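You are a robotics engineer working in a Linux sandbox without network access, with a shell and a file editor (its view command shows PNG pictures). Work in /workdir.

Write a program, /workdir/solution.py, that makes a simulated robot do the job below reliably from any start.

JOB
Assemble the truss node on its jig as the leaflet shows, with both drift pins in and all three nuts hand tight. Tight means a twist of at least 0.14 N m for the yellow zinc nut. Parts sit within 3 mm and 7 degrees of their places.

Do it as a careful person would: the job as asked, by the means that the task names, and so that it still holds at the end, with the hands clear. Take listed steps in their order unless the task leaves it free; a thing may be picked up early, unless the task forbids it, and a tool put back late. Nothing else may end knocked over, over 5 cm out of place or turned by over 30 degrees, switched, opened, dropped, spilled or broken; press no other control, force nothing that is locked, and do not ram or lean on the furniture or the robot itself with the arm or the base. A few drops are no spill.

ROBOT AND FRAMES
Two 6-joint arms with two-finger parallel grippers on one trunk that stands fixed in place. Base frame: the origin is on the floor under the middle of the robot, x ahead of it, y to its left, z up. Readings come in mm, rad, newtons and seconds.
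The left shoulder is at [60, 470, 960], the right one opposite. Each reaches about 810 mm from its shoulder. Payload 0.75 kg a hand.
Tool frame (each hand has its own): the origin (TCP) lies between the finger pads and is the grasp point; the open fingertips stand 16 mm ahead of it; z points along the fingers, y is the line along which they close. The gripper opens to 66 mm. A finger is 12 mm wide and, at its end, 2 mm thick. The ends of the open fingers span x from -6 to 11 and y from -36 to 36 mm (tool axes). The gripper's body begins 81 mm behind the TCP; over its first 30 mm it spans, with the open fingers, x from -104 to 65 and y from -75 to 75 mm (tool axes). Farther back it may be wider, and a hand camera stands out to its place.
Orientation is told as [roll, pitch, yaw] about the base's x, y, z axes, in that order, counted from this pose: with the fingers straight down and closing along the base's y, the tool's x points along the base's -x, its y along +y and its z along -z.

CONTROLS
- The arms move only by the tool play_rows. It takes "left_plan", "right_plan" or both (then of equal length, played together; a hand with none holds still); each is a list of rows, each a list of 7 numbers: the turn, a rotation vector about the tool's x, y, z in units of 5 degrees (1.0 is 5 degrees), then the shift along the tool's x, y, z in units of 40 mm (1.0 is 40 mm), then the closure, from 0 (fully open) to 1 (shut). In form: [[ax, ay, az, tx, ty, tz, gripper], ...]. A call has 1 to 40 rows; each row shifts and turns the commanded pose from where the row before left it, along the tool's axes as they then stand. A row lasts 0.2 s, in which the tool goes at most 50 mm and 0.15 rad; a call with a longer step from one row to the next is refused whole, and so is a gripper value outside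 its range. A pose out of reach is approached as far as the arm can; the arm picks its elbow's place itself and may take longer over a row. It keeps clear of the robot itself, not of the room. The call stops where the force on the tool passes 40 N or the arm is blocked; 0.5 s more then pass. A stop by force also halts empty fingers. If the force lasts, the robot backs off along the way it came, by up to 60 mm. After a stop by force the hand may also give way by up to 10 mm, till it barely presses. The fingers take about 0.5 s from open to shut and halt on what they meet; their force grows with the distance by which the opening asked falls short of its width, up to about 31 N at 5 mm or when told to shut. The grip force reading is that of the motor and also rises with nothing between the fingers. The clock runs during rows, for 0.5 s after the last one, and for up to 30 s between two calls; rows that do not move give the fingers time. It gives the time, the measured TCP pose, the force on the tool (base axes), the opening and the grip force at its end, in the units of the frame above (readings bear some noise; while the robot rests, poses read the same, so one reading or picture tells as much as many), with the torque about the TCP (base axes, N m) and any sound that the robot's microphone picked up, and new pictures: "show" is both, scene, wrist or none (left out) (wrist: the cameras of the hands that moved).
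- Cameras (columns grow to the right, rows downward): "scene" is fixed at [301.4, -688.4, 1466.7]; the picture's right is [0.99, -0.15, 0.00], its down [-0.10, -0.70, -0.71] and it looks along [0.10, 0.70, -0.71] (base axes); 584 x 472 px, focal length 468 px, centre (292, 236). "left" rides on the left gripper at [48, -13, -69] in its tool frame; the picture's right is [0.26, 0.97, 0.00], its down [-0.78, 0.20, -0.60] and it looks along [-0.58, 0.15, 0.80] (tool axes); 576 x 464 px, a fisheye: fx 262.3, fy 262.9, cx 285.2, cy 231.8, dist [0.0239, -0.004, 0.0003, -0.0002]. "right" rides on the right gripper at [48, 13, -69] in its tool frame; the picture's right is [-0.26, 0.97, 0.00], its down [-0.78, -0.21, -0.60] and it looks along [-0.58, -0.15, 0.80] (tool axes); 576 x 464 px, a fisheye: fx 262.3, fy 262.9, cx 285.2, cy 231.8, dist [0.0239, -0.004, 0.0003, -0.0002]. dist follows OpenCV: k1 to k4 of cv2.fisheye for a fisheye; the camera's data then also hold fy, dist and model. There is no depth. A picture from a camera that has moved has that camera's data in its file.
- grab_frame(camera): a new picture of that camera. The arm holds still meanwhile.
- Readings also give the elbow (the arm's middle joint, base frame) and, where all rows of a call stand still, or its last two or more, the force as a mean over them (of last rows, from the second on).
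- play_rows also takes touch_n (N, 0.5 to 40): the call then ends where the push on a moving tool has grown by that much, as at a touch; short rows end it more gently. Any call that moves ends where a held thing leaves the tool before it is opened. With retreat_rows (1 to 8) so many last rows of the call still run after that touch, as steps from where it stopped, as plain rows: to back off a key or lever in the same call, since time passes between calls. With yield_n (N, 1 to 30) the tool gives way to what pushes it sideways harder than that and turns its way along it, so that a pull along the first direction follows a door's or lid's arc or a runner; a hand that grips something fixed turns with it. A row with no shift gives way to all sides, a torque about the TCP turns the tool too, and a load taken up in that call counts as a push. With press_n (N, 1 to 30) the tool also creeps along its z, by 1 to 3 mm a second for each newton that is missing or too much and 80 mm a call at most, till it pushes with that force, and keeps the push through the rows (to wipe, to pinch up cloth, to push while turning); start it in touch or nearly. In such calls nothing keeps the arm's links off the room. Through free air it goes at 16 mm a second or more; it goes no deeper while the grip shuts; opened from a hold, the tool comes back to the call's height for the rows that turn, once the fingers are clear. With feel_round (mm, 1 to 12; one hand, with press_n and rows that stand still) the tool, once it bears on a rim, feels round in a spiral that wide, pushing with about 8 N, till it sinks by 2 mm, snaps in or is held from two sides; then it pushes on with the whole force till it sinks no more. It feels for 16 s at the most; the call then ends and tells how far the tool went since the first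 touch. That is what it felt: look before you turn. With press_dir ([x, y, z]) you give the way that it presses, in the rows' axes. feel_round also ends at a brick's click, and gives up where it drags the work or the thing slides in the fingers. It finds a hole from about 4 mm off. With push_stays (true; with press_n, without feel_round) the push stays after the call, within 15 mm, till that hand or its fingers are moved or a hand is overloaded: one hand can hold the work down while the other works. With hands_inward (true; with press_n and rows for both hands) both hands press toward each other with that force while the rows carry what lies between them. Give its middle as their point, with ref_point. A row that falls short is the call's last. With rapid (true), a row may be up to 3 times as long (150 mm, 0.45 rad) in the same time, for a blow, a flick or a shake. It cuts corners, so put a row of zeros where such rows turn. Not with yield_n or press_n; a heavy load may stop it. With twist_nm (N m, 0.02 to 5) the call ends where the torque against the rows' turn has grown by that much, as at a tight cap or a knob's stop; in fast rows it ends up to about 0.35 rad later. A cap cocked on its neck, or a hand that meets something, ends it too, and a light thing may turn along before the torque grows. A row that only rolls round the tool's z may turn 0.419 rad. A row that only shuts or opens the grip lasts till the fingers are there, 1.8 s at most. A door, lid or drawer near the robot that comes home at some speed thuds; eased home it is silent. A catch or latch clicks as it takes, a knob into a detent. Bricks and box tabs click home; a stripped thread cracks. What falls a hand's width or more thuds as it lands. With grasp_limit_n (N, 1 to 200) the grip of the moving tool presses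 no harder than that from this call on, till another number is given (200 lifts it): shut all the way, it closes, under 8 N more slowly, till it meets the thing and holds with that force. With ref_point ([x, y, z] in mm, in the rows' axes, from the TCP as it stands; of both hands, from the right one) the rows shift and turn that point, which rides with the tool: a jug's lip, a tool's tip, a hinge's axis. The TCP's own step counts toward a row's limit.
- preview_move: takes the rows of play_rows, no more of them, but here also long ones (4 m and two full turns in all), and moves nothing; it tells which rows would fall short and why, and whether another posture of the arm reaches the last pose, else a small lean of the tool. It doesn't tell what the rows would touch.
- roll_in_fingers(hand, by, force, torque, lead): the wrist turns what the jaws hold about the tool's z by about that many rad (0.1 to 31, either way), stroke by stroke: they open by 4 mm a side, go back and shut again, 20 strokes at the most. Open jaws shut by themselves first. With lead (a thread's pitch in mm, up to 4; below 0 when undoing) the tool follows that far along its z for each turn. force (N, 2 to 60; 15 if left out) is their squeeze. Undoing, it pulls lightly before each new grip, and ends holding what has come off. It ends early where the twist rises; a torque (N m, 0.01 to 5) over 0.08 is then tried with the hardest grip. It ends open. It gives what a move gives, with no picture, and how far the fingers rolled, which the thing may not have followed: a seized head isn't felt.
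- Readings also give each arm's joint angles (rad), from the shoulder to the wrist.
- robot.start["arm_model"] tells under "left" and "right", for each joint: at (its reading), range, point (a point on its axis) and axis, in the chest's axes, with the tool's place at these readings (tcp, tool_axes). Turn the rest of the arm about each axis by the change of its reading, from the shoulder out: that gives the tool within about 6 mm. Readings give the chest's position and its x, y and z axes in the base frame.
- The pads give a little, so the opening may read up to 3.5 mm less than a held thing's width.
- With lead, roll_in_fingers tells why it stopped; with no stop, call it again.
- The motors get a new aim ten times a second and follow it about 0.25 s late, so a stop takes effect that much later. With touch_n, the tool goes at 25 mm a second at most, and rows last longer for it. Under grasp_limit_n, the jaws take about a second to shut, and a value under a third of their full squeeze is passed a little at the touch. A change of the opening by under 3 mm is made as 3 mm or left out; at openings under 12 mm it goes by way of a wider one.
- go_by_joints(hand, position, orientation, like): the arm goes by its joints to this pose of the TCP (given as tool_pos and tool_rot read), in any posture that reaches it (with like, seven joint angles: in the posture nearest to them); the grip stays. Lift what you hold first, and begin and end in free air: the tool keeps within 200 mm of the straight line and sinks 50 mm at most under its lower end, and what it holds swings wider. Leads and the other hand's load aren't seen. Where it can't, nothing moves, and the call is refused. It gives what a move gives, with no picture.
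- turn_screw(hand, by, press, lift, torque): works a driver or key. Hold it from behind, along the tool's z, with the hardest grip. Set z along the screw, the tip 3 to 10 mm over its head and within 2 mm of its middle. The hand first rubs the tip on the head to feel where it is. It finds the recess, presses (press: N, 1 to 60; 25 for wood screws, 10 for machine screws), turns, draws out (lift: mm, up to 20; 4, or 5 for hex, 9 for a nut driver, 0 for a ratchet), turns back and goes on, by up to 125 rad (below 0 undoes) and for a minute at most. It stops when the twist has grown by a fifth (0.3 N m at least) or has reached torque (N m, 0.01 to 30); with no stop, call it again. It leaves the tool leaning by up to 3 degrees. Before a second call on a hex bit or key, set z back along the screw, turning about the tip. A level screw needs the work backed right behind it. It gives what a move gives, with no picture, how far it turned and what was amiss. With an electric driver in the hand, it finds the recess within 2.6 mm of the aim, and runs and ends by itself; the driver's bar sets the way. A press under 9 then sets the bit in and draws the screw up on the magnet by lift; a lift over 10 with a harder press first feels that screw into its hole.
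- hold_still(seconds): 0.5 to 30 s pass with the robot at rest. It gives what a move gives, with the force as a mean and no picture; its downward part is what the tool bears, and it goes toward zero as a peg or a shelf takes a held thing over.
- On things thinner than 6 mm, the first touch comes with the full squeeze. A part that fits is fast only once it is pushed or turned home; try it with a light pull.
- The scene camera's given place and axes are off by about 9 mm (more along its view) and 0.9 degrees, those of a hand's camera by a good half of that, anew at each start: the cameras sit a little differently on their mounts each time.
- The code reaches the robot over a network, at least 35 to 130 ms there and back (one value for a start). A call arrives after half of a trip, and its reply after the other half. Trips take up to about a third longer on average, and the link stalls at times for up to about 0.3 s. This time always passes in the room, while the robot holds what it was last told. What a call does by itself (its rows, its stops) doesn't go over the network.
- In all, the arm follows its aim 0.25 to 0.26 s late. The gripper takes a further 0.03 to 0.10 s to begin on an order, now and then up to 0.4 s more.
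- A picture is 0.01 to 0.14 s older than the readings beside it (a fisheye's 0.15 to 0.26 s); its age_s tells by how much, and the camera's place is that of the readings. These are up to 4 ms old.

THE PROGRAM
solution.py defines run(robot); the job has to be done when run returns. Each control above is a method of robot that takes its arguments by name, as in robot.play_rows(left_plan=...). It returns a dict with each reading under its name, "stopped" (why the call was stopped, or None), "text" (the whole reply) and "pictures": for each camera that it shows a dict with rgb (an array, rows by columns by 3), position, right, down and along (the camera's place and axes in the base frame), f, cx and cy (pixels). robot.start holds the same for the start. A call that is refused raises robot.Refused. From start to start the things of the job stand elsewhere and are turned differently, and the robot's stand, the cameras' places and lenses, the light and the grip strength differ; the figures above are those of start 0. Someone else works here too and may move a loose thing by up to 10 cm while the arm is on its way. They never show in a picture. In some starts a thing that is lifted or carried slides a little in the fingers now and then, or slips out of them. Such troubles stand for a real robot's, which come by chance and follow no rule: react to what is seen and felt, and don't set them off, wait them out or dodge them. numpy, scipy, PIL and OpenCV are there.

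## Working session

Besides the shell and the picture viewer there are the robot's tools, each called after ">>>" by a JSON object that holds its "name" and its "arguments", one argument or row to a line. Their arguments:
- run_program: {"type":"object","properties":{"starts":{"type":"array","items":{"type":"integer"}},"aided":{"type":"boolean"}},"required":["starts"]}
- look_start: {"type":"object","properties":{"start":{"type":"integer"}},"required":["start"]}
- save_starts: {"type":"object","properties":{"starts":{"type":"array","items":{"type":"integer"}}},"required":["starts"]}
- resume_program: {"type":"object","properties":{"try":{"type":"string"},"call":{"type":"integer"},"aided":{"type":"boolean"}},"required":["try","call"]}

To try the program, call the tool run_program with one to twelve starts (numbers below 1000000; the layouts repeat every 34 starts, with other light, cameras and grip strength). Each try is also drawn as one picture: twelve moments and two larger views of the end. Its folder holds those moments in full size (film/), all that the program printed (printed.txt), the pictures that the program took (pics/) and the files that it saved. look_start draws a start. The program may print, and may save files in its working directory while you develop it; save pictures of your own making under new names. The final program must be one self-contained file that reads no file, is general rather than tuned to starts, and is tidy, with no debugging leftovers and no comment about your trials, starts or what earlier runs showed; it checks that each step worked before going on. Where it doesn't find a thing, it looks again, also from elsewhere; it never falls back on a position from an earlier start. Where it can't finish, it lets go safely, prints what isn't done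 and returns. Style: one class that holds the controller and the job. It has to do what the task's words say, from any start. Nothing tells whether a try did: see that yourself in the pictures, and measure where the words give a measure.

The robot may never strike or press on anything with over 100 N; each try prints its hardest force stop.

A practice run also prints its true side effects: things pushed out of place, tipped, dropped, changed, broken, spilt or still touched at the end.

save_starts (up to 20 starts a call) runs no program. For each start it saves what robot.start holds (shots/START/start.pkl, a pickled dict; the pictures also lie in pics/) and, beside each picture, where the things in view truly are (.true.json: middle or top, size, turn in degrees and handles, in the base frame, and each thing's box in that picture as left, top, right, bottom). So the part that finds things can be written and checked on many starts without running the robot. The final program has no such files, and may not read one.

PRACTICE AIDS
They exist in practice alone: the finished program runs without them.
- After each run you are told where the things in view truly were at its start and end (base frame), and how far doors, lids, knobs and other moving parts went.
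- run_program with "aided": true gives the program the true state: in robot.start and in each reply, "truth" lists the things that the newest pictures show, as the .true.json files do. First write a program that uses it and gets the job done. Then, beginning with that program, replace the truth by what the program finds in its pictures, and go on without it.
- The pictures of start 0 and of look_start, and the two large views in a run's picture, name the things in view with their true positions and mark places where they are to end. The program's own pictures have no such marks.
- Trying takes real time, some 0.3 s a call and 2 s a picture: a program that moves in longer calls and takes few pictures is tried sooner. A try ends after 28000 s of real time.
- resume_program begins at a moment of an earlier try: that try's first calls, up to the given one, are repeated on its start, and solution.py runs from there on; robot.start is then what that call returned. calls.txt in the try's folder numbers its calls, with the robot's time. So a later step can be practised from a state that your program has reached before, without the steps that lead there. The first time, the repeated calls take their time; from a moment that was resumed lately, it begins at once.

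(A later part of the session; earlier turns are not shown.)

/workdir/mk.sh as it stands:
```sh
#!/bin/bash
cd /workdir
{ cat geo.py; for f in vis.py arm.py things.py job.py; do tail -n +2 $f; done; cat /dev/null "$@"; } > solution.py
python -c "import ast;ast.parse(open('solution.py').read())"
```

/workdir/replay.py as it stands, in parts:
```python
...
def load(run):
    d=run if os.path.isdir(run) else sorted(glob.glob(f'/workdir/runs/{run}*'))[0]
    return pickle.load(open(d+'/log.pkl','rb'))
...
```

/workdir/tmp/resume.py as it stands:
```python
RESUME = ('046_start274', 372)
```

View /workdir/tmp/o.png

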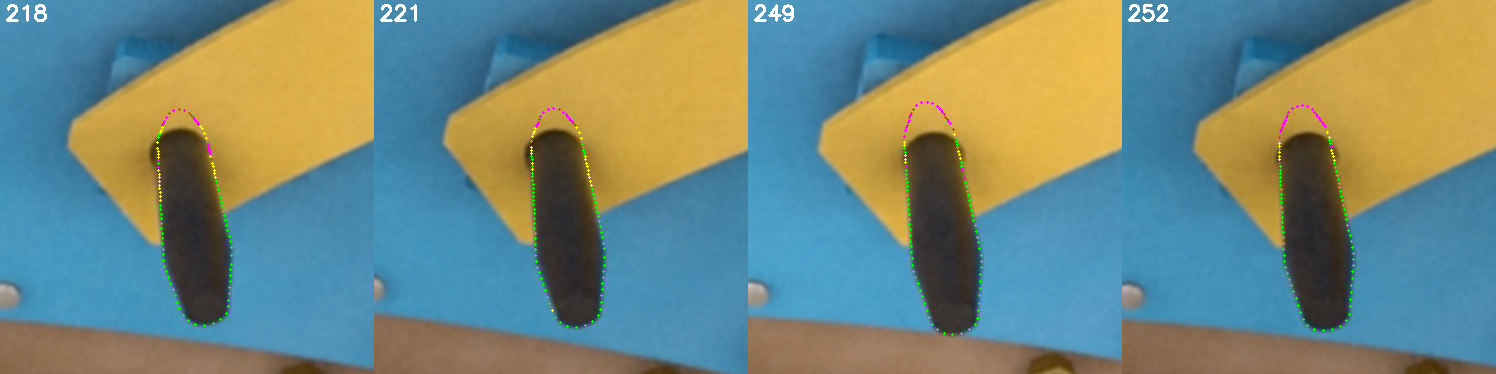

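```bash
cd /workdir && python - <<'EOF'
import json,glob
f=glob.glob('/workdir/shots/17/pics/*scene*.true.json')[0]
for t in json.load(open(f))['things']:
    if 'pin' in t['name'] or 'long' in t['name']: print(t)
EOF
tail -3 runs/053_start323/calls.txt | cut -c1-200; cat res.sh
```

```text
{'name': 'long flat brace', 'centre': [351.0, 312.0, 765.0], 'size': [170.0, 40.0, 8.0], 'yaw': -80.0, 'tilt': 0, 'foot_top_z': [761.0, 769.0], 'box': [84, 267, 160, 289]}
{'name': 'drift pin', 'centre': [615.0, -324.0, 792.0], 'size': [13.0, 13.0, 85.0], 'yaw': -109.0, 'tilt': 0, 'foot_top_z': [750.0, 835.0], 'box': [473, 185, 483, 196]}
{'name': 'drift pin', 'centre': [589.0, -399.0, 792.0], 'size': [13.0, 13.0, 85.0], 'yaw': -109.0, 'tilt': 0, 'foot_top_z': [750.0, 835.0], 'box': [506, 203, 523, 217]}
713 1511.1 s play_rows
714 1511.9 s go_by_joints
715 1513.1 s play_rows
#!/bin/bash
# res.sh RUN CALL [more files]: build a dev solution that restores that checkpoint
cd /workdir; echo "RESUME = ('$1', $2)" > tmp/resume.py; shift; shift; ./mk.sh dev.py tmp/resume.py "$@"
```

```bash
cd /workdir && cat mk.sh && ./mk.sh && wc solution.py && awk 'length>120' solution.py | head && sed -n 1,330p solution.py
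```

```text
#!/bin/bash
cd /workdir
{ cat geo.py; for f in vis.py arm.py things.py job.py; do tail -n +2 $f; done; cat /dev/null "$@"; } > solution.py
python -c "import ast;ast.parse(open('solution.py').read())"
  1929  12375 102252 solution.py
"""Assembles the truss node on its jig: tube strut, braces, drift pins, washers and nuts, in that order.

The jig, the parts and the fingers are fitted to the edges in the cameras' pictures. The fits of the jig and the
fingers calibrate the arms as the work goes on. Lengths are in mm, angles in rad; a pose is a 4 x 4 matrix.
"""
from itertools import combinations, compress
from types import SimpleNamespace as Record

import cv2
import numpy as np
from scipy.linalg import block_diag
from scipy.spatial.transform import Rotation

DEGREE = np.pi / 180


# ---------------------------------------------------------------- poses

def shift(x=0.0, y=0.0, z=0.0):
    at = np.stack(np.broadcast_arrays(x, y, z), -1)
    out = np.tile(np.eye(4), at.shape[:-1] + (1, 1))
    out[..., :3, 3] = at
    return out


def pose(at, axes):
    out = shift(*np.moveaxis(np.asarray(at, float), -1, 0))
    out[..., :3, :3] = axes
    return out


def turn_about(axis, angle):
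    out, (i, j) = np.tile(np.eye(4), np.shape(angle) + (1, 1)), ((1, 2), (2, 0), (0, 1))[axis]
    out[..., i, i] = out[..., j, j] = np.cos(angle)
    out[..., j, i], out[..., i, j] = np.sin(angle), -np.sin(angle)
    return out


def rot_x(angle):
    return turn_about(0, angle)


def rot_y(angle):
    return turn_about(1, angle)


def rot_z(angle):
    return turn_about(2, angle)


def turns(count):
    """Equal steps round a full turn."""
    return np.arange(count) * 2 * np.pi / count


def inverse(frame):
    back = np.swapaxes(frame[..., :3, :3], -1, -2)
    return pose(-(back @ frame[..., :3, 3:])[..., 0], back)


def carry(frame, points):
    """Rows of points, taken from the frame (or from each of a stack of frames) to its parent."""
    return np.asarray(points, float) @ np.swapaxes(frame[..., :3, :3], -1, -2) + frame[..., None, :3, 3]


def place_of(frame):
    return frame[..., :3, 3]


def from_twist(twist):
    """Pose from six numbers: a shift, then a rotation vector."""
    twist = np.array(twist, float)
    return pose(twist[..., :3], Rotation.from_rotvec(twist[..., 3:]).as_matrix())


def to_twist(frame):
    return np.concatenate([place_of(frame), Rotation.from_matrix(frame[..., :3, :3]).as_rotvec()], -1)


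def adjoint(frame):
    """Takes a small twist from the frame's own axes to its parent's."""
    out = np.zeros((6, 6))
    out[:3, :3] = out[3:, 3:] = frame[:3, :3]
    out[:3, 3:] = np.cross(frame[:3, 3], frame[:3, :3].T).T
    return out


def spread(mm, degrees):
    """Covariance of a twist from standard deviations along and about the axes."""
    return np.diag(np.r_[np.ones(3) * mm, np.ones(3) * degrees * DEGREE] ** 2)


def length(vectors):
    return np.linalg.norm(vectors, axis=-1)


def unit(vectors):
    return vectors / np.maximum(length(vectors), 1e-12)[..., None]


def wrap(angle, period=2 * np.pi):
    return (angle + period / 2) % period - period / 2


def ramp(value, low, high):
    """0 at low, 1 at high, straight in between."""
    return np.clip((value - low) / (high - low), 0, 1)


def heading(frame):
    return np.arctan2(frame[..., 1, 0], frame[..., 0, 0])


def lean(frame):
    """Angle between the frame's z and the vertical, whichever way up."""
    return np.arccos(np.minimum(np.abs(frame[..., 2, 2]), 1))


def unlikeness(frames, other):
    """About the angle by which each frame is turned from the other."""
    return length(frames[..., :3, :3] - other[:3, :3]).max(-1)


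def levelled(frame):
    return shift(*place_of(frame)) @ rot_z(heading(frame))


def tipped(frame, turn):
    """The pose with its z laid level, and then turned about the vertical."""
    return shift(*place_of(frame)) @ rot_z(np.arctan2(frame[0, 2], -frame[1, 2]) + turn) @ rot_x(np.pi / 2)


def mirrored(frame, eye):
    """The other pose in which a flat thing has nearly the same outline from this eye."""
    sight = unit(eye - place_of(frame))
    flip = np.eye(3) - 2 * np.outer(sight, sight)
    return pose(place_of(frame), flip @ frame[:3, :3] * (1, 1, -1))


# ---------------------------------------------------------------- shapes

BLUE, RED, YELLOW, ZINC, GREY, DARK, WOOD = range(7)


def grid(*axes):
    return np.stack(np.meshgrid(*axes), -1).reshape(-1, len(axes)).astype(float)


def ring(outline, z):
    return np.c_[np.asarray(outline, float), np.full(len(outline), float(z))]


def circle(radius, corners=32, centre=(0, 0)):
    return np.c_[np.cos(turns(corners)), np.sin(turns(corners))] * radius + centre


def oblong(x0, x1, y0, y1, bevel=0.0):
    if not bevel:
        return np.array([[x0, y0], [x1, y0], [x1, y1], [x0, y1]], float)
    return np.array([[x0 + bevel, y0], [x1 - bevel, y0], [x1, y0 + bevel], [x1, y1 - bevel],
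                     [x1 - bevel, y1], [x0 + bevel, y1], [x0, y1 - bevel], [x0, y0 + bevel]], float)


def solid(rings, paint, step=3.0, creases=False):
    """Convex solid through stacked rings of corners, with points along its edges to look for."""
    corners = np.array(rings, float)
    ahead = np.roll(corners, -1, axis=1)
    middle = corners.mean((0, 1))
    sides = np.cross(ahead[1:] - corners[:-1], corners[1:] - ahead[:-1])
    caps = np.cross(corners[[0, -1]] - middle, ahead[[0, -1]] - middle).sum(1)[:, None] + 0 * sides[:1]
    normals = unit(np.concatenate([caps[:1], sides, caps[1:]]))
    anchors = np.concatenate([corners[:1], corners[:-1], corners[-1:]])
    normals *= np.sign(((anchors - middle) * normals).sum(-1, keepdims=True))
    planes = np.concatenate([normals, -(normals * anchors).sum(-1, keepdims=True)], -1)
    start, end, face_a, face_b = (np.concatenate([a.reshape(-1, 3), b.reshape(-1, 3)]) for a, b in (
        (corners, corners[:-1]), (ahead, corners[1:]),
        (normals[:-1], normals[1:-1]), (normals[1:], np.roll(normals[1:-1], 1, axis=1))))
    counts = np.maximum(1, np.round(length(end - start) / step)).astype(int)
    edge = np.repeat(np.arange(len(counts)), counts)
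    along = np.concatenate([(np.arange(n) + 0.5) / n for n in counts])[:, None]
    hull = Record(planes=np.vstack([planes[0, :1], planes[1:-1].reshape(-1, 4), planes[-1, :1]]),
                  corners=corners.reshape(-1, 3), paint=paint)
    return Record(points=start[edge] + (end - start)[edge] * along, tangent=unit(end - start)[edge],
                  face_a=face_a[edge], face_b=face_b[edge], paint=np.full(len(edge), paint),
                  crease=((face_a * face_b).sum(1) < 0.8)[edge] & creases, hulls=[hull])


def prism(outline, z0, z1, paint, **options):
    return solid([ring(outline, z0), ring(outline, z1)], paint, **options)


def block(x0, x1, y0, y1, z0, z1, paint=WOOD, **options):
    return prism(oblong(x0, x1, y0, y1), z0, z1, paint, **options)


def bore(radius, z0, z1, paint, centre=(0, 0), corners=24):
    """The two rims of a hole along z."""
    rim = circle(1.0, corners)
    inward = np.tile(ring(-rim, 0), (2, 1))
    face = np.repeat([[0, 0, -1.0], [0, 0, 1.0]], corners, axis=0)
    return Record(points=np.vstack([ring(rim * radius + centre, z0), ring(rim * radius + centre, z1)]),
                  tangent=np.cross(face, inward), face_a=face, face_b=inward,
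                  paint=np.full(2 * corners, paint), crease=np.ones(2 * corners, bool), hulls=[])


def join(*shapes):
    out = Record(hulls=[hull for shape in shapes for hull in shape.hulls])
    for name in ('points', 'tangent', 'face_a', 'face_b', 'paint', 'crease'):
        setattr(out, name, np.concatenate([getattr(shape, name) for shape in shapes]))
    return out


def moved_hulls(hulls, frame):
    back = inverse(frame)
    return [Record(planes=hull.planes @ back, corners=carry(frame, hull.corners), paint=hull.paint) for hull in hulls]


def moved(shape, frame):
    turn = frame[:3, :3].T
    return Record(points=carry(frame, shape.points), tangent=shape.tangent @ turn, face_a=shape.face_a @ turn,
                  face_b=shape.face_b @ turn, paint=shape.paint, crease=shape.crease,
                  hulls=moved_hulls(shape.hulls, frame))


def distance(points, hulls):
    """About how far each point lies outside the hulls; below zero inside."""
    return np.min([(points @ hull.planes[:, :3].T + hull.planes[:, 3]).max(-1) for hull in hulls], 0)


def nearness(points, hulls, far):
    """Like distance, but quick for many points: those further off than far are all given as far."""
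    flat = points.reshape(-1, 3).astype(np.float32)
    out, low, high = np.full(len(flat), far, float), flat.min(0, initial=1e9), flat.max(0, initial=-1e9)
    for hull in hulls:
        box_low, box_high = hull.corners.min(0) - far, hull.corners.max(0) + far
        if (box_low < high).all() and (box_high > low).all():
            near = np.flatnonzero(flat[:, 2] < box_high[2])
            near = near[((flat[near] > box_low) & (flat[near] < box_high)).all(1)]
            out[near] = np.minimum(out[near], distance(flat[near], [hull]))
    return out.reshape(points.shape[:-1])


def hidden(eye, points, hulls, margin=0.0):
    """Which points lie behind one of the hulls, grown by the margin, as seen from the eye."""
    out = np.zeros(len(points), bool)
    for hull in hulls:
        height = hull.planes[:, :3] @ eye + hull.planes[:, 3] - margin
        slope = (points - eye) @ hull.planes[:, :3].T
        cut = -height / np.where(np.abs(slope) < 1e-9, 1e-9, slope)
        enter = np.maximum(np.where(slope < 0, cut, 0).max(1), 0)
        out |= enter < np.minimum(np.where(slope < 0, np.inf, cut).min(1), 1)
    return out


def thinned(points, gap):
    """One of the points from each cell of a grid."""
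    return points[np.unique(np.floor(points / gap), axis=0, return_index=True)[1]]


# ---------------------------------------------------------------- pictures

def make_view(picture, gains=1):
    """A fisheye picture with its lens and the camera's pose as the robot gives it."""
    axes = Rotation.from_matrix(np.array([picture['right'], picture['down'], picture['along']]).T).as_matrix()
    return Record(rgb=cv2.GaussianBlur(picture['rgb'].astype(np.float32), (0, 0), 0.7) * gains,
                  centre=np.array([picture['cx'], picture['cy']]), focal=np.array([picture['f'], picture['fy']]),
                  bend=np.r_[picture['dist'][::-1], 1], frame=pose(picture['position'], axes),
                  fingers=[], paints=None, open=None)


def project(view, points):
    """Pixels of points given in the camera's frame."""
    radius = np.maximum(np.hypot(points[..., 0], points[..., 1]), 1e-9)
    angle = np.arctan2(radius, points[..., 2])
    bent = angle * np.polyval(view.bend, np.minimum(angle, 1.6) ** 2)
    return points[..., :2] * (bent / radius)[..., None] * view.focal + view.centre


def rays(view, pixels):
    """Directions of pixels in the camera's frame."""
    flat = (np.asarray(pixels, float) - view.centre) / view.focal
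    angle = bent = length(flat)[..., None]
    for _ in range(5):
        angle = bent / np.polyval(view.bend, angle ** 2)
    return np.concatenate([unit(flat) * np.sin(angle), np.cos(angle)], -1)


def sample(image, pixels):
    pixels = np.asarray(pixels, np.float32)
    return cv2.remap(image, pixels[..., 0], pixels[..., 1], cv2.INTER_LINEAR, borderMode=cv2.BORDER_REPLICATE)


def in_picture(view, pixels, border=4):
    height, width = view.rgb.shape[:2]
    inside = ((pixels > border) & (pixels < (width - 1 - border, height - 1 - border))).all(-1)
    return inside & (length(pixels - view.centre) < 283 - border)


def paints(rgb):
    """How much each colour looks like each paint, from 0 to 1, along a new last axis."""
    logs, bright = np.log(rgb + 4), rgb.max(-1)
    red, blue = logs[..., 0] - logs[..., 1], logs[..., 2] - logs[..., 1]
    brassy = -blue - 0.8 * np.maximum(red, -0.15)
    return np.stack([
        ramp(blue - red, 0.3, 0.6) * ramp(blue, 0.0, 0.12) * ramp(bright, 35, 55),
        ramp(red + 0.6 * blue, 0.2, 0.34) * ramp(bright, 40, 60),
        ramp(brassy, 0.33, 0.5) * ramp(bright, 70, 100),
        np.maximum(ramp(brassy, 0.22, 0.42), ramp(-blue, 0.55, 0.7)) * ramp(bright, 25, 40),
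        ramp(np.hypot(red - 0.03, blue + 0.03), 0.27, 0.15) * ramp(bright, 45, 70),
        1 - ramp(bright, 50, 85),
        ramp(np.hypot(red - 0.26, 0.7 * (blue + 0.35)), 0.22, 0.14) * ramp(bright, 45, 70)], -1)


def uncovered(view, hulls, margin):
    """Which pixels lie within the lens's rim and show none of these hulls, given in the camera's frame."""
    height, width = view.rgb.shape[:2]
    pixels = np.stack(np.meshgrid(np.arange(1.5, width, 4), np.arange(1.5, height, 4)), -1)
    behind = hidden(np.zeros(3), 2000 * rays(view, pixels.reshape(-1, 2)), hulls, margin)
    free = in_picture(view, pixels, 3) & ~behind.reshape(pixels.shape[:2])
    return cv2.resize(free.astype(np.float32), (width, height)) > 0.9


def paint_maps(view):
    """The paints of each pixel, and which pixels count: not those of the fingers."""
    if view.paints is None:
        view.paints = paints(view.rgb)
    if view.open is None:
        view.open = uncovered(view, view.fingers, 1.0)
    return view.paints, view.open
```

```bash
cd /workdir && sed -n 330,800p solution.py
```

```text
def pixels_at(view, points):
    """Rows and columns of those of the points, given in the base frame, that fall on pixels which count."""
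    pixels = project(view, carry(inverse(view.frame), points))
    columns, rows = np.round(pixels[in_picture(view, pixels, 12)]).astype(int).T
    free = paint_maps(view)[1][rows, columns]
    return rows[free], columns[free]


def colours_at(view, points, paint):
    """The colours of those of the points that show this paint."""
    pixels = pixels_at(view, points)
    return view.rgb[pixels][view.paints[pixels][:, paint] > 0.5]


def paint_share(views, points, paint):
    """The share of the points that show this paint, or about a half if the views show few of them."""
    values = np.concatenate([paint_maps(view)[0][pixels_at(view, points)][:, paint] for view in views])
    return (values.sum() + 1) / (len(values) + 2)


def without(view, hulls, margin=2.0):
    """A copy of the view in which the pixels of these hulls, given in the base frame, don't count."""
    free = paint_maps(view)[1] & uncovered(view, moved_hulls(hulls, inverse(view.frame)), margin)
    return Record(**{**vars(view), 'open': free})


# ---------------------------------------------------------------- finding things by their paint

def make_probe(inside, paint, around=np.zeros((0, 3)), around_paint=BLUE):
    """Points that should show their paint, and points round them that should not."""
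    return Record(points=np.vstack([inside, around]),
                  paint=np.r_[np.broadcast_to(paint, len(inside)), np.broadcast_to(around_paint, len(around))],
                  weight=np.r_[np.full(len(inside), 1 / len(inside)), np.full(len(around), -1 / max(len(around), 1))])


def evidence(views, kind, poses):
    """How well the paints of the kind's probe show at each pose, summed over the views: 1 for each perfect match."""
    total, probe = np.zeros(len(poses)), kind.probe
    for view in views:
        maps, free = paint_maps(view)
        pixels = project(view, carry(inverse(view.frame) @ poses, probe.points))
        columns, rows = (np.clip(pixels[..., i] + 0.5, 0, free.shape[1 - i] - 1).astype(int) for i in (0, 1))
        value = (maps[rows, columns, probe.paint] - 0.2 * (probe.weight > 0)) * free[rows, columns]
        total += value @ probe.weight / 0.8
    return total


def overlap(views, kind, poses):
    """For each pose: the pixels within the kind's silhouette that show its paint, less those that don't."""
    total = np.zeros(len(poses))
    for view in views:
        maps, free = paint_maps(view)
        corners = [project(view, carry(inverse(view.frame) @ poses, hull.corners)) for hull in kind.shape.hulls]
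        low = np.clip(np.hstack(corners).min((0, 1)), 0, np.array(free.shape[::-1]) - 1).astype(int)
        high = np.maximum(np.hstack(corners).max((0, 1)).astype(int), low) + 1
        window = np.s_[low[1]:high[1], low[0]:high[0]]
        gain = (2 * maps[window][..., kind.paint] - 1) * free[window]
        for index, pieces in enumerate(zip(*(np.round(piece - low).astype(np.int32) for piece in corners))):
            mask = np.zeros(gain.shape, np.uint8)
            for piece in pieces:
                cv2.fillConvexPoly(mask, cv2.convexHull(piece), 1)
            total[index] += cv2.mean(gain, mask)[0] * cv2.countNonZero(mask)
    return total


def climb(rate, views, kind, start, doubt, random, rounds=6, count=150):
    """The pose near the start that rates best, by evidence or by overlap, and its rating."""
    best, score = start, rate(views, kind, start[None])[0]
    for _ in range(rounds):
        twists = random.normal(size=(count, 6)) @ np.linalg.cholesky(doubt).T
        scores = rate(views, kind, start @ from_twist(twists))
        leaders = np.argsort(-scores)[:count // 8]
        if scores[leaders[0]] > score:
            best, score = start @ from_twist(twists[leaders[0]]), scores[leaders[0]]
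        start = start @ from_twist(twists[leaders].mean(0))
        doubt = 0.25 * doubt + 0.75 * twists[leaders].T @ twists[leaders] / len(leaders)
    return best, score


def painted_spots(view, paint, low, high, area, count, random):
    """Points between two heights behind each patch of this paint that could be part of a thing of this area."""
    maps, free = paint_maps(view)
    _, _, stats, centres = cv2.connectedComponentsWithStats(((maps[..., paint] > 0.5) & free).astype(np.uint8))
    eye, sizes = place_of(view.frame), stats[1:, cv2.CC_STAT_AREA]
    dip = -(rays(view, centres[1:]) @ view.frame[2, :3])
    seen = sizes * ((eye[2] - low) / np.maximum(dip, 0.1) / view.focal[0]) ** 2
    patches = np.repeat(1 + np.flatnonzero((dip > 0.3) & (sizes >= 12) & (seen > area / 12) & (seen < 4 * area)), count)
    pixels = centres[patches] + stats[patches, 2:4] * random.normal(0, 0.12, (len(patches), 2))
    directions = rays(view, pixels) @ view.frame[:3, :3].T
    return eye + directions * ((random.uniform(low, high, len(patches)) - eye[2]) / directions[:, 2])[:, None]


# ---------------------------------------------------------------- fitting things to their edges

def outline(view, shape, placed, blockers=()):
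    """The shape's edge points that the camera can see, their pixels and the outward normals in the picture."""
    eye = place_of(inverse(placed))
    sight = unit(eye - shape.points)
    front_a, front_b = (sight * shape.face_a).sum(1), (sight * shape.face_b).sum(1)
    rim = (front_a > 0) != (front_b > 0)
    keep = np.flatnonzero(rim | shape.crease & (front_a > 0))
    points = carry(placed, shape.points[keep])
    pixels = project(view, points)
    seen = in_picture(view, pixels) & (points[:, 2] > 5)
    keep, points, pixels = keep[seen], points[seen], pixels[seen]
    seen = ~hidden(eye, shape.points[keep] + 0.3 * sight[keep], shape.hulls, -0.05)
    seen &= ~hidden(np.zeros(3), points * 0.99, blockers, 0.5)
    keep, points, pixels = keep[seen], points[seen], pixels[seen]
    ahead = project(view, points + 0.1 * shape.tangent[keep] @ placed[:3, :3].T) - pixels
    normals = unit(ahead[:, ::-1] * (1, -1))
    outward = np.where(rim[keep, None] & ~shape.crease[keep, None], shape.face_a[keep] + shape.face_b[keep],
                       np.where(front_a[keep, None] > 0, shape.face_b[keep], shape.face_a[keep]))
    outside = project(view, points + 0.1 * outward @ placed[:3, :3].T) - pixels
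    return keep, pixels, normals * np.sign((outside * normals).sum(1))[:, None]


def edge_scores(view, shape, keep, pixels, normals, reach):
    """How well each half-pixel step along each normal looks like that edge."""
    steps = np.arange(-2 * reach - 5, 2 * reach + 6) * 0.5
    line = pixels[:, None] + normals[:, None] * steps[:, None]
    side = normals[:, None, ::-1] * (1, -1)
    rgb = (sample(view.rgb, line + side) + sample(view.rgb, line) + sample(view.rgb, line - side)) / 3
    kinds = paints(rgb)
    own = np.take_along_axis(kinds, shape.paint[keep, None, None], 2)[..., 0]
    slope = length(rgb[:, 7:-3] - rgb[:, 3:-7])
    strength = slope / (slope + 12 + 0.1 * rgb[:, 5:-5].max(2))
    differs = np.where(shape.crease[keep, None], 1 - 0.4 * own[:, 10:],
                       (1 - own[:, 10:]) * (1 - 0.8 * kinds[:, 10:, DARK]))
    score = strength * own[:, :-10] * differs * in_picture(view, line[:, 5:-5], 2)
    return steps[5:-5], score, slope


def find_edges(view, shape, keep, pixels, normals, reach):
    """Distance along each normal to the best matching edge, and how far to trust it."""
    steps, score, slope = edge_scores(view, shape, keep, pixels, normals, reach + 1)
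    peak = (slope[:, 1:-1] >= slope[:, :-2]) & (slope[:, 1:-1] > slope[:, 2:])
    score = score[:, 1:-1] * peak
    best = (score * np.exp(-0.5 * (steps[1:-1] / (0.8 * reach)) ** 2)).argmax(1)
    rows = np.arange(len(best))
    before, at, after = (slope[rows, best + i] for i in range(3))
    offset = steps[best + 1] + 0.25 * (after - before) / np.maximum(2 * at - before - after, 1e-3)
    return np.clip(offset, -reach - 1, reach + 1), ramp(score[rows, best], 0.08, 0.45)


def edge_jacobian(view, placed, points, normals):
    """Change of each point's distance along its normal with a twist of the shape."""
    inside = carry(placed, points)
    base = project(view, inside)
    slope = np.stack([((project(view, inside + 0.01 * axis) - base) * normals).sum(1) * 100
                      for axis in placed[:3, :3].T], 1)
    return np.c_[slope, np.cross(points, slope)]


def track(view, shape, guess, doubt, blockers=(), reaches=(12, 8, 5, 3, 2), start=None):
    """Fits the shape's pose in the camera's frame to the picture's edges, from a guess with this covariance."""
    placed, prior = guess if start is None else start, np.linalg.inv(doubt)
    fit = Record(placed=guess, doubt=doubt, count=0.0, share=0.0, seen=0)
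    for reach in reaches:
        keep, pixels, normals = outline(view, shape, placed, blockers)
        if len(keep) < 6:
            break
        offset, trust = find_edges(view, shape, keep, pixels, normals, reach)
        jacobian = edge_jacobian(view, placed, shape.points[keep], normals)
        away, step = to_twist(inverse(placed) @ guess), np.zeros(6)
        for width in np.geomspace(reach, max(0.5, reach / 6), 5):
            weight = trust / (1 + ((offset - jacobian @ step) / width) ** 2) ** 2
            weight /= (width + 0.3) ** 2 * max(1, np.sqrt(weight.sum() / 25))
            after = np.linalg.inv((jacobian.T * weight) @ jacobian + prior)
            step = after @ ((jacobian.T * weight) @ offset + prior @ away)
        placed = placed @ from_twist(step)
        count = (trust * (np.abs(offset - jacobian @ step) < 1)).sum()
        fit = Record(placed=placed, doubt=after, count=count, share=count / len(keep), seen=len(keep))
    return fit


def absorb(doubt, slope, expected, guess, fit):
    """Kalman step of a state that moves a shape's pose by this slope: its change and its new covariance."""
    gain = doubt @ slope.T @ np.linalg.inv(expected)
    after = doubt - gain @ (expected - fit.doubt) @ gain.T
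    return gain @ to_twist(inverse(guess) @ fit.placed), (after + after.T) / 2


# ---------------------------------------------------------------- the arms

DOWN = rot_y(np.pi)
UPPER_ARM, ELBOW_OFFSET, FOREARM, HAND = 300.0, 59.5, 300.0, 199.72
ELBOW_BEND = np.arctan2(ELBOW_OFFSET, UPPER_ARM)
JOINTS_LOW = np.array([-1.2, -0.9, 0.55, -2.4, 0.15, -2.88])
JOINTS_HIGH = np.array([1.6, 1.19, 2.6, 2.4, 2.1, 2.88])
TIP = np.array([3.4, 0, 15.8])
WIDEST = 66.0
SHOULDER_LIMIT = 14.6  # N m: with more weight on it the shoulder can hold and lower the arm, but not lift it


def forward(arm, joints):
    """The tool's pose at these joint angles (or at each row of them)."""
    waist, shoulder, elbow, roll, pitch, spin = np.moveaxis(joints, -1, 0)
    return (shift(*arm.shoulder) @ rot_z(-arm.side * waist) @ rot_y(shoulder) @ shift(ELBOW_OFFSET, 0, UPPER_ARM)
            @ rot_y(elbow) @ shift(z=FOREARM) @ rot_z(-arm.side * roll) @ rot_y(pitch) @ rot_z(-arm.side * spin)
            @ shift(z=HAND))


def backward(arm, tool):
    """Joint angles for tool poses, elbow up; a pose out of reach gives an elbow just beyond its limit."""
    wrist = place_of(tool) - HAND * tool[..., :3, 2] - arm.shoulder
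    upper = np.hypot(UPPER_ARM, ELBOW_OFFSET)
    cosine = (length(wrist) ** 2 - upper ** 2 - FOREARM ** 2) / (2 * upper * FOREARM)
    bend = np.arccos(np.clip(cosine, -1, np.cos(JOINTS_LOW[2] - ELBOW_BEND - 0.07)))
    bearing = np.arctan2(wrist[..., 1], wrist[..., 0])
    upper_pitch = (np.arctan2(length(wrist[..., :2]), wrist[..., 2])
                   - np.arctan2(FOREARM * np.sin(bend), upper + FOREARM * np.cos(bend)))
    rest = rot_y(-upper_pitch - bend) @ rot_z(-bearing) @ tool
    return np.stack([-arm.side * bearing, upper_pitch - ELBOW_BEND, bend + ELBOW_BEND,
                     -arm.side * np.arctan2(rest[..., 1, 2], rest[..., 0, 2]),
                     np.arccos(np.clip(rest[..., 2, 2], -1, 1)),
                     -arm.side * np.arctan2(rest[..., 2, 1], -rest[..., 2, 0])], -1)


def tool_jacobian(arm, joints):
    """The tool's twist, in its own axes, for a change of each joint."""
    tools = forward(arm, joints + np.vstack([np.zeros(6), 1e-5 * np.eye(6)]))
    return to_twist(inverse(tools[0]) @ tools[1:]).T * 1e5


def weights(arm, joints, mass):
    """The torques on the joints, in N m, from the arm's own weight and from a mass in kg at the tool."""
    joints = joints[..., None, :] + np.vstack([np.zeros(6), 1e-5 * np.eye(6)])
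    tools = forward(arm, joints)
    elbow = UPPER_ARM * np.cos(joints[..., 1]) - ELBOW_OFFSET * np.sin(joints[..., 1])
    wrist, tool = tools[..., 2, 3] - HAND * tools[..., 2, 2], tools[..., 2, 3]
    moments = 1.16 * elbow + 1.135 * wrist + 0.46 * tool, mass * tool
    return [981 * (moment[..., 1:] - moment[..., :1]) for moment in moments]


def shoulder_load(arm, joints, mass):
    return -sum(weights(arm, joints, mass))[..., 1]


def sag(arm, joints):
    """How far the motors' aims must lead the joints to bear the weight."""
    own, load = weights(arm, joints, arm.load)
    return (own * (0, 2.15, 1.7, 5, 5, 0) + load * (0, 4.5, 6, 10, 10, 0)) / 1000


def friction(arm, joints):
    """How much further the aims must lead to make the joints move."""
    borne = np.abs(sum(weights(arm, joints, arm.load)))
    return arm.stickiness * ((2.4, 0, 0, 2.3, 2.5, 2.5) + borne * (0, 1.55, 1.5, 2.5, 2.5, 0) + 0.2) / 1000


def read_joints(arm, reply):
    """Joint angles from a reply, sharpened by the tool's pose, which is given more finely."""
    joints = np.delete(reply[arm.name + '_joint angles'], 2)
    axes = Rotation.from_euler('xyz', reply[arm.name + '_tool_rot']).as_matrix()
    error = to_twist(inverse(forward(arm, joints)) @ pose(reply[arm.name + '_tool_pos'], axes) @ DOWN)
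    weight = np.repeat([0.01, 1], 3)
    rows = np.vstack([tool_jacobian(arm, joints) * weight[:, None], np.eye(6)])
    return joints + np.linalg.lstsq(rows, np.r_[error * weight, np.zeros(6)], rcond=None)[0]


def strain(joints):
    """Cost of a posture: it rises near the limits and near a straight elbow or wrist, and is endless beyond them."""
    room = np.minimum(joints - JOINTS_LOW, JOINTS_HIGH - joints)
    closeness = ramp(room, np.array([0.2, 0.1, 0.3, 1.2, 0.4, 0.5]), 0)
    cost = (closeness ** 2 + 4 * closeness ** 10).sum(-1)
    return np.where((room > 0).all(-1), cost + 0.03 * np.abs(joints[..., 5]), np.inf)


def stand_room(tools):
    """How far the hand, taken as two balls, is from the front edge of the robot's own stand."""
    centres = carry(tools, [(0, 0, -106), (-92, 0, -110)])
    return (length(np.maximum(centres[..., ::2] - (160, 815), 0)) - (101, 46)).min(-1)


def make_finger():
    """The finger on the tool's +y side, shut: a wedge with a round bulge at its root, and the carriage behind."""
    wedge = solid([ring([(-22.7, 6.0), (19.5, 6.0), (19.7, 27.5), (-22.7, 27.5)], -42),
                   ring([(-1.6, 0.07), (8.45, 0.07), (8.25, 1.9), (-1.6, 1.9)], TIP[2])], DARK, step=2)
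    across, along = circle(1.0).T
    bulge = solid([np.c_[16.35 + 9.85 * across, 6.85 - along, -50.15 + 9.85 * along],
                   np.c_[16.35 + 11.05 * across, 25.2 + 1.2 * across - 0.35 * along, -50.15 + 11.05 * along]], DARK)
    bulge.paint = np.where(bulge.points[:, 0] > 17, DARK, BLUE)
    out = join(wedge, bulge)
    out.hulls += solid([ring(oblong(-28, 27, 8, 26), -85), ring(oblong(-23, 20, 6, 26), -42)], DARK).hulls
    return out


FINGER = make_finger()
FINGER_POINTS = np.vstack([FINGER.hulls[0].corners, thinned(FINGER.points[FINGER.points[:, 2] > -15], 5),
                           thinned(FINGER.points[FINGER.points[:, 2] <= -15], 12)])
BODY_POINTS = np.vstack([grid((-30, 0, 35), np.linspace(-75, 75, 7), [-78]), grid((38, 66), (-34, 0, 34), [-60]),
                         grid((-106, -80, -55), (-42, 0, 42), [-81]), grid((-106, 66), (-50, 50), [-135])])


def fingers(width):
    return join(moved(FINGER, shift(y=width / 2)), moved(FINGER, shift(y=-width / 2) @ np.diag([1.0, -1, 1, 1])))


def hand_points(widths):
    """Points on the hand at this opening, or at each of these."""
    finger = FINGER_POINTS + np.multiply.outer(widths, (0, 0.5, 0))[..., None, :]
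    body = np.broadcast_to(BODY_POINTS, np.shape(widths) + BODY_POINTS.shape)
    return np.concatenate([finger, finger * (1, -1, 1), body], -2)


def finger_probe(width):
    """Points on the fingers' edges, set a little inward, and points in the air round their tips."""
    shape = fingers(width)
    outward = unit(shape.face_a + shape.face_b)
    wedge = (shape.paint == DARK) & (shape.points[:, 2] > -38)
    around = (shape.points + 3 * outward)[wedge & (shape.points[:, 2] > -15)]
    return make_probe(thinned((shape.points - outward)[wedge], 4), DARK, thinned(around, 3), DARK)


# ---------------------------------------------------------------- the jig; its origin is under the chord's middle

TABLE = 740.0
PLATE_TOP, GUSSET_TOP, CHORD_TOP, STUD_TOP = 12.0, 36.0, 52.0, 58.5
TUBE_LINE, LEFT_LINE, RIGHT_LINE = rot_z(0.0), rot_z(45 * DEGREE), rot_z(-45 * DEGREE)
STUDS = [TUBE_LINE @ shift(75), LEFT_LINE @ shift(95), RIGHT_LINE @ shift(95)]
SOCKETS = [LEFT_LINE @ shift(225), RIGHT_LINE @ shift(195)]
PITCH = 1.75  # of the studs' thread
LEAD, FLAT = PITCH / (2 * np.pi), np.pi / 3  # how far a nut sinks in one rad; the angle from one flat to the next
THREAD = 10.0  # how far over its seat a nut catches the thread


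def make_jig():
    plate = oblong(-29.6, 224.6, -195, 195)
    pieces = [
        solid([ring(plate, 0), ring(plate, PLATE_TOP - 0.8), ring(plate - 0.8 * np.sign(plate), PLATE_TOP)], BLUE, 5),
        moved(prism(oblong(PLATE_TOP, CHORD_TOP, -24.9, 24.9, 1.7), -180, 180, RED, step=5),
              pose((0, 0, 0), [[0, 1, 0], [0, 0, 1], [1, 0, 0]])),
        prism([(24, -115), (59.7, -115), (101.7, -73), (101.7, 73), (59.7, 115), (24, 115)], 27.7, GUSSET_TOP, RED),
        block(188.3, 205.3, -25.5, 25.5, PLATE_TOP, 22, BLUE, creases=True),
        block(188.3, 205.3, 19.1, 25.5, 22, 40, BLUE, creases=True),
        block(188.3, 205.3, -25.5, -19.1, 22, 40, BLUE, creases=True)]
    stud = solid([ring(circle(radius, 16), z) for radius, z in ((5.95, GUSSET_TOP), (5.95, 55.5), (5.1, STUD_TOP))],
                 GREY, step=2.5, creases=True)
    pieces += [moved(stud, frame) for frame in STUDS]
    for x, y, _ in place_of(np.array(SOCKETS)):
        pieces += [block(x - 18.8, x + 18.8, y - 18.8, y + 18.8, PLATE_TOP, GUSSET_TOP, BLUE, creases=True),
                   bore(6.75, PLATE_TOP, GUSSET_TOP, BLUE, (x, y))]
    return join(*pieces)


def jig_probe(shape):
    spots = grid(np.arange(-20, 220, 17), np.arange(-187, 190, 22))
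    red = distance(ring(spots, 32), shape.hulls[1:3]) < -4
    blue = distance(ring(spots, 32), shape.hulls[1:3]) > 15
    around = thinned(block(-45, 240, -210, 210, 0, 1, step=10).points, 25)
    return make_probe(np.vstack([ring(spots[red], GUSSET_TOP), ring(spots[blue], PLATE_TOP)]),
                      np.repeat([RED, BLUE], [red.sum(), blue.sum()]), around, BLUE)


JIG = Record(shape=make_jig())
JIG.probe = jig_probe(JIG.shape)
JIG_COLOUR = np.array([4.62, 4.73, 4.82])  # the mean of the logarithms of its blue and its red in white light

# The leaflet leans back from its front edge, where its origin is; it is known by its white margins.
LEAFLET = Record(
    shape=solid([ring(oblong(0, 195, -212, 212), 0), ring(oblong(132, 140, -212, 212), 268)], GREY, 20),
    probe=make_probe([(z / 2, y, z) for z in (4, 9) for y in range(-204, 205, 12)]
                     + [(z / 2, y, z) for z in range(20, 200, 15) for y in (-206, 206)], GREY,
                     [(-10, y, 0) for y in np.linspace(-200, 200, 12)]
                     + [(z / 2, y, z) for z in (3, 20, 40) for y in (-260, -240, -222, 222, 240, 260)], GREY),
    seats=[])


# ---------------------------------------------------------------- the parts; z is along a part's hole or a pin

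def grip(at, tilt, depth=TIP[2], offset=TIP[0]):
    """The tool's pose when it closes along y on the point at, which lies this far along the fingers."""
    return shift(*at) @ rot_y(tilt) @ DOWN @ shift(-offset, 0, -depth)


def flat_grips(width, bottom, limit, edge=0.0, cost=0.0, base=np.eye(4)):
    """Grips on a flat part with the fingertips' lower corner at the height bottom: pose, width and cost of each.

    In a tilted grip that corner comes nearer to the part's middle by edge.
    """
    grips = []
    for tilt in np.arange(-limit, limit + 1, 5) * DEGREE:
        toward = np.clip(tilt / (10 * DEGREE), -1, 1) * edge
        height = bottom + 5 * np.abs(np.sin(tilt)) - toward * np.sin(tilt)
        grips.append((base @ grip((0, 0, height), tilt, offset=TIP[0] - toward), width, cost + (tilt / 0.5) ** 2))
    return grips


def make_grips(grips):
    frames, widths, costs = (np.array(column) for column in zip(*grips))
    return Record(frames=frames, widths=widths, costs=costs)


def make_kind(name, count, paint, shape, holes, mass, twins, variants, stances, grips):
    """A kind of part.

    holes: their places along x. twins: turns that leave the part as it was. variants: turns that its paint alone
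    hardly shows. stances: ways it may lie, each with the lowest and highest its middle may be over the table.
    """
    corners = np.vstack([hull.corners for hull in shape.hulls])
    half, random = corners.max(0), np.random.default_rng(0)
    cloud = random.uniform(-half - 7, half + 7, (20000, 3))
    outside = distance(cloud, shape.hulls)
    level = np.abs(cloud[:, 2]) < (2 if holes else np.inf)
    metal = level & (outside < -0.7) & np.all([length(cloud[:, :2] - (x, 0)) > 6.8 for x in holes], axis=0)
    probe = make_probe(cloud[metal][:60], paint, cloud[level & (outside > 3) & (outside < 7)][:60], paint)
    end = (half[0] - 20, 0, 0) if half[0] > 20 else (0, 0, max(0.6 * half[2], 15))
    return Record(name=name, count=count, paint=paint, shape=shape, mass=mass, twins=twins, variants=variants,
                  holes=holes, stances=stances, grips=make_grips(grips), half=half, ends=np.outer((1, -1), end),
                  probe=probe, area=4 * np.sort(half)[1:].prod(), points=thinned(np.vstack([corners, shape.points]), 5))


def either_way_up(frames):
    return np.concatenate([frames, rot_x(np.pi) @ frames])


def make_tube():
    tab = prism([(-80, -17), (-77, -19.9), (-3, -19.9), (-3, 19.9), (-77, 19.9), (-80, 17)], -3.9, 3.9, RED,
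                creases=True)
    pipe = moved(prism(circle(16.85, 40), -20, 80, RED, creases=True), rot_y(np.pi / 2))
    grips = [(shift(12 + 6 * abs(tilt)) @ rot_x(roll) @ rot_z(flip) @ grip((0, 0, 0), tilt, depth, 2.5), 33.7,
              (tilt / 0.6) ** 2 + roll ** 2 + 1.5 * (depth > 6))
             for roll in np.arange(-60, 61, 10) * DEGREE for tilt in np.arange(-40, 41, 10) * DEGREE
             for flip in (0, np.pi) for depth in (6, 11)]
    variants = (rot_z(turns(2))[:, None] @ rot_x(np.array([0, -35, 35]) * DEGREE)).reshape(-1, 4, 4)
    return make_kind('tube strut', 1, RED, join(tab, pipe, bore(6.75, -3.9, 3.9, RED, (-60, 0))), [-60], 0.42,
                     rot_x(turns(2)), variants, [(rot_x(roll * DEGREE), 15, 50) for roll in (-38, 0, 38)], grips)


def make_brace(name, paint, half, mass):
    holes = [20 - half, half - 20]
    shape = join(prism(oblong(0.2 - half, half - 0.2, -19.8, 19.8, 3), -3.95, 3.95, paint),
                 *(bore(6.85, -3.95, 3.95, paint, (x, 0)) for x in holes))
    return make_kind(name, 1, paint, shape, holes, mass, either_way_up(rot_z(turns(2))), rot_z(turns(1)),
                     [(np.eye(4), 3, 58)], flat_grips(40, -6.0, 45) + flat_grips(40, -3.2, 45, cost=0.3))


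def make_pin():
    shape = solid([ring(circle(radius, 16), z) for radius, z in ((3.9, -42.5), (6.3, -27.5), (6.3, 27.5), (3.9, 42.5))],
                  DARK, step=2)
    end_on = 35 * DEGREE  # at this tilt the hand's camera looks along the pin
    grips = [(grip((0, 0, station), tilt, depth, 2.5), 12.6,
              (tilt + 0.4) ** 2 + 2 * ramp(abs(tilt - end_on), 0.7, 0.2) + (depth > 7) * 0.3 + abs(station - 14) / 100)
             for station in (4, 14, 22) for depth in (7, 13) for tilt in np.arange(-70, 71, 10) * DEGREE]
    return make_kind('drift pin', 2, DARK, shape, [], 0.07, rot_z(turns(24)), rot_z(turns(1)),
                     [(np.eye(4), 52, 55), (rot_y(np.pi / 2), 5, 58)], grips)


def make_washer():
    shape = join(prism(circle(14.05), -1.5, 1.5, GREY, creases=True), bore(6.4, -1.5, 1.5, GREY))
    return make_kind('washer', 3, GREY, shape, [0], 0.01, either_way_up(rot_z(turns(24))), rot_z(turns(1)),
                     [(np.eye(4), 1, 55)], flat_grips(28, -2.8, 30, 2.5) + flat_grips(28, -1.4, 30, 2.5, 0.5))


def make_nut():
    shape = join(prism(circle(10.95, 6), -4.9, 4.9, ZINC, step=2, creases=True), bore(5.9, -4.9, 4.9, ZINC))
    grips = flat_grips(19, -3.0, 35, 1.5) + flat_grips(21.9, -3.0, 55, 1.5, 3.0, rot_z(np.pi / 6))
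    grips += flat_grips(19, -3.0, 20, 0, 0.7, shift(3.5)) + flat_grips(19, -3.0, 20, 0, 0.7, shift(-3.5))
    return make_kind('nut', 3, ZINC, shape, [0], 0.015, either_way_up(rot_z(turns(6))), rot_z(turns(18)[:3]),
                     [(np.eye(4), 4, 20), (np.eye(4), 20, 64), (rot_x(np.pi / 2), 8, 25)], grips)


TUBE, PIN, WASHER, NUT = make_tube(), make_pin(), make_washer(), make_nut()
LONG_BRACE, SHORT_BRACE = make_brace('long brace', GREY, 85, 0.41), make_brace('short brace', YELLOW, 70, 0.33)
KINDS = [LONG_BRACE, SHORT_BRACE, WASHER, TUBE, PIN, NUT]
SPANNER = make_grips(flat_grips(19, -1.8, 35, 1.5))  # grips on a nut that is on its stud
PRESSER = make_grips(flat_grips(0, 0, 60, 5))  # the shut fingertips on a part's top

# The wooden stands hardly show on the wooden table; they are placed by the parts on their seats.
```

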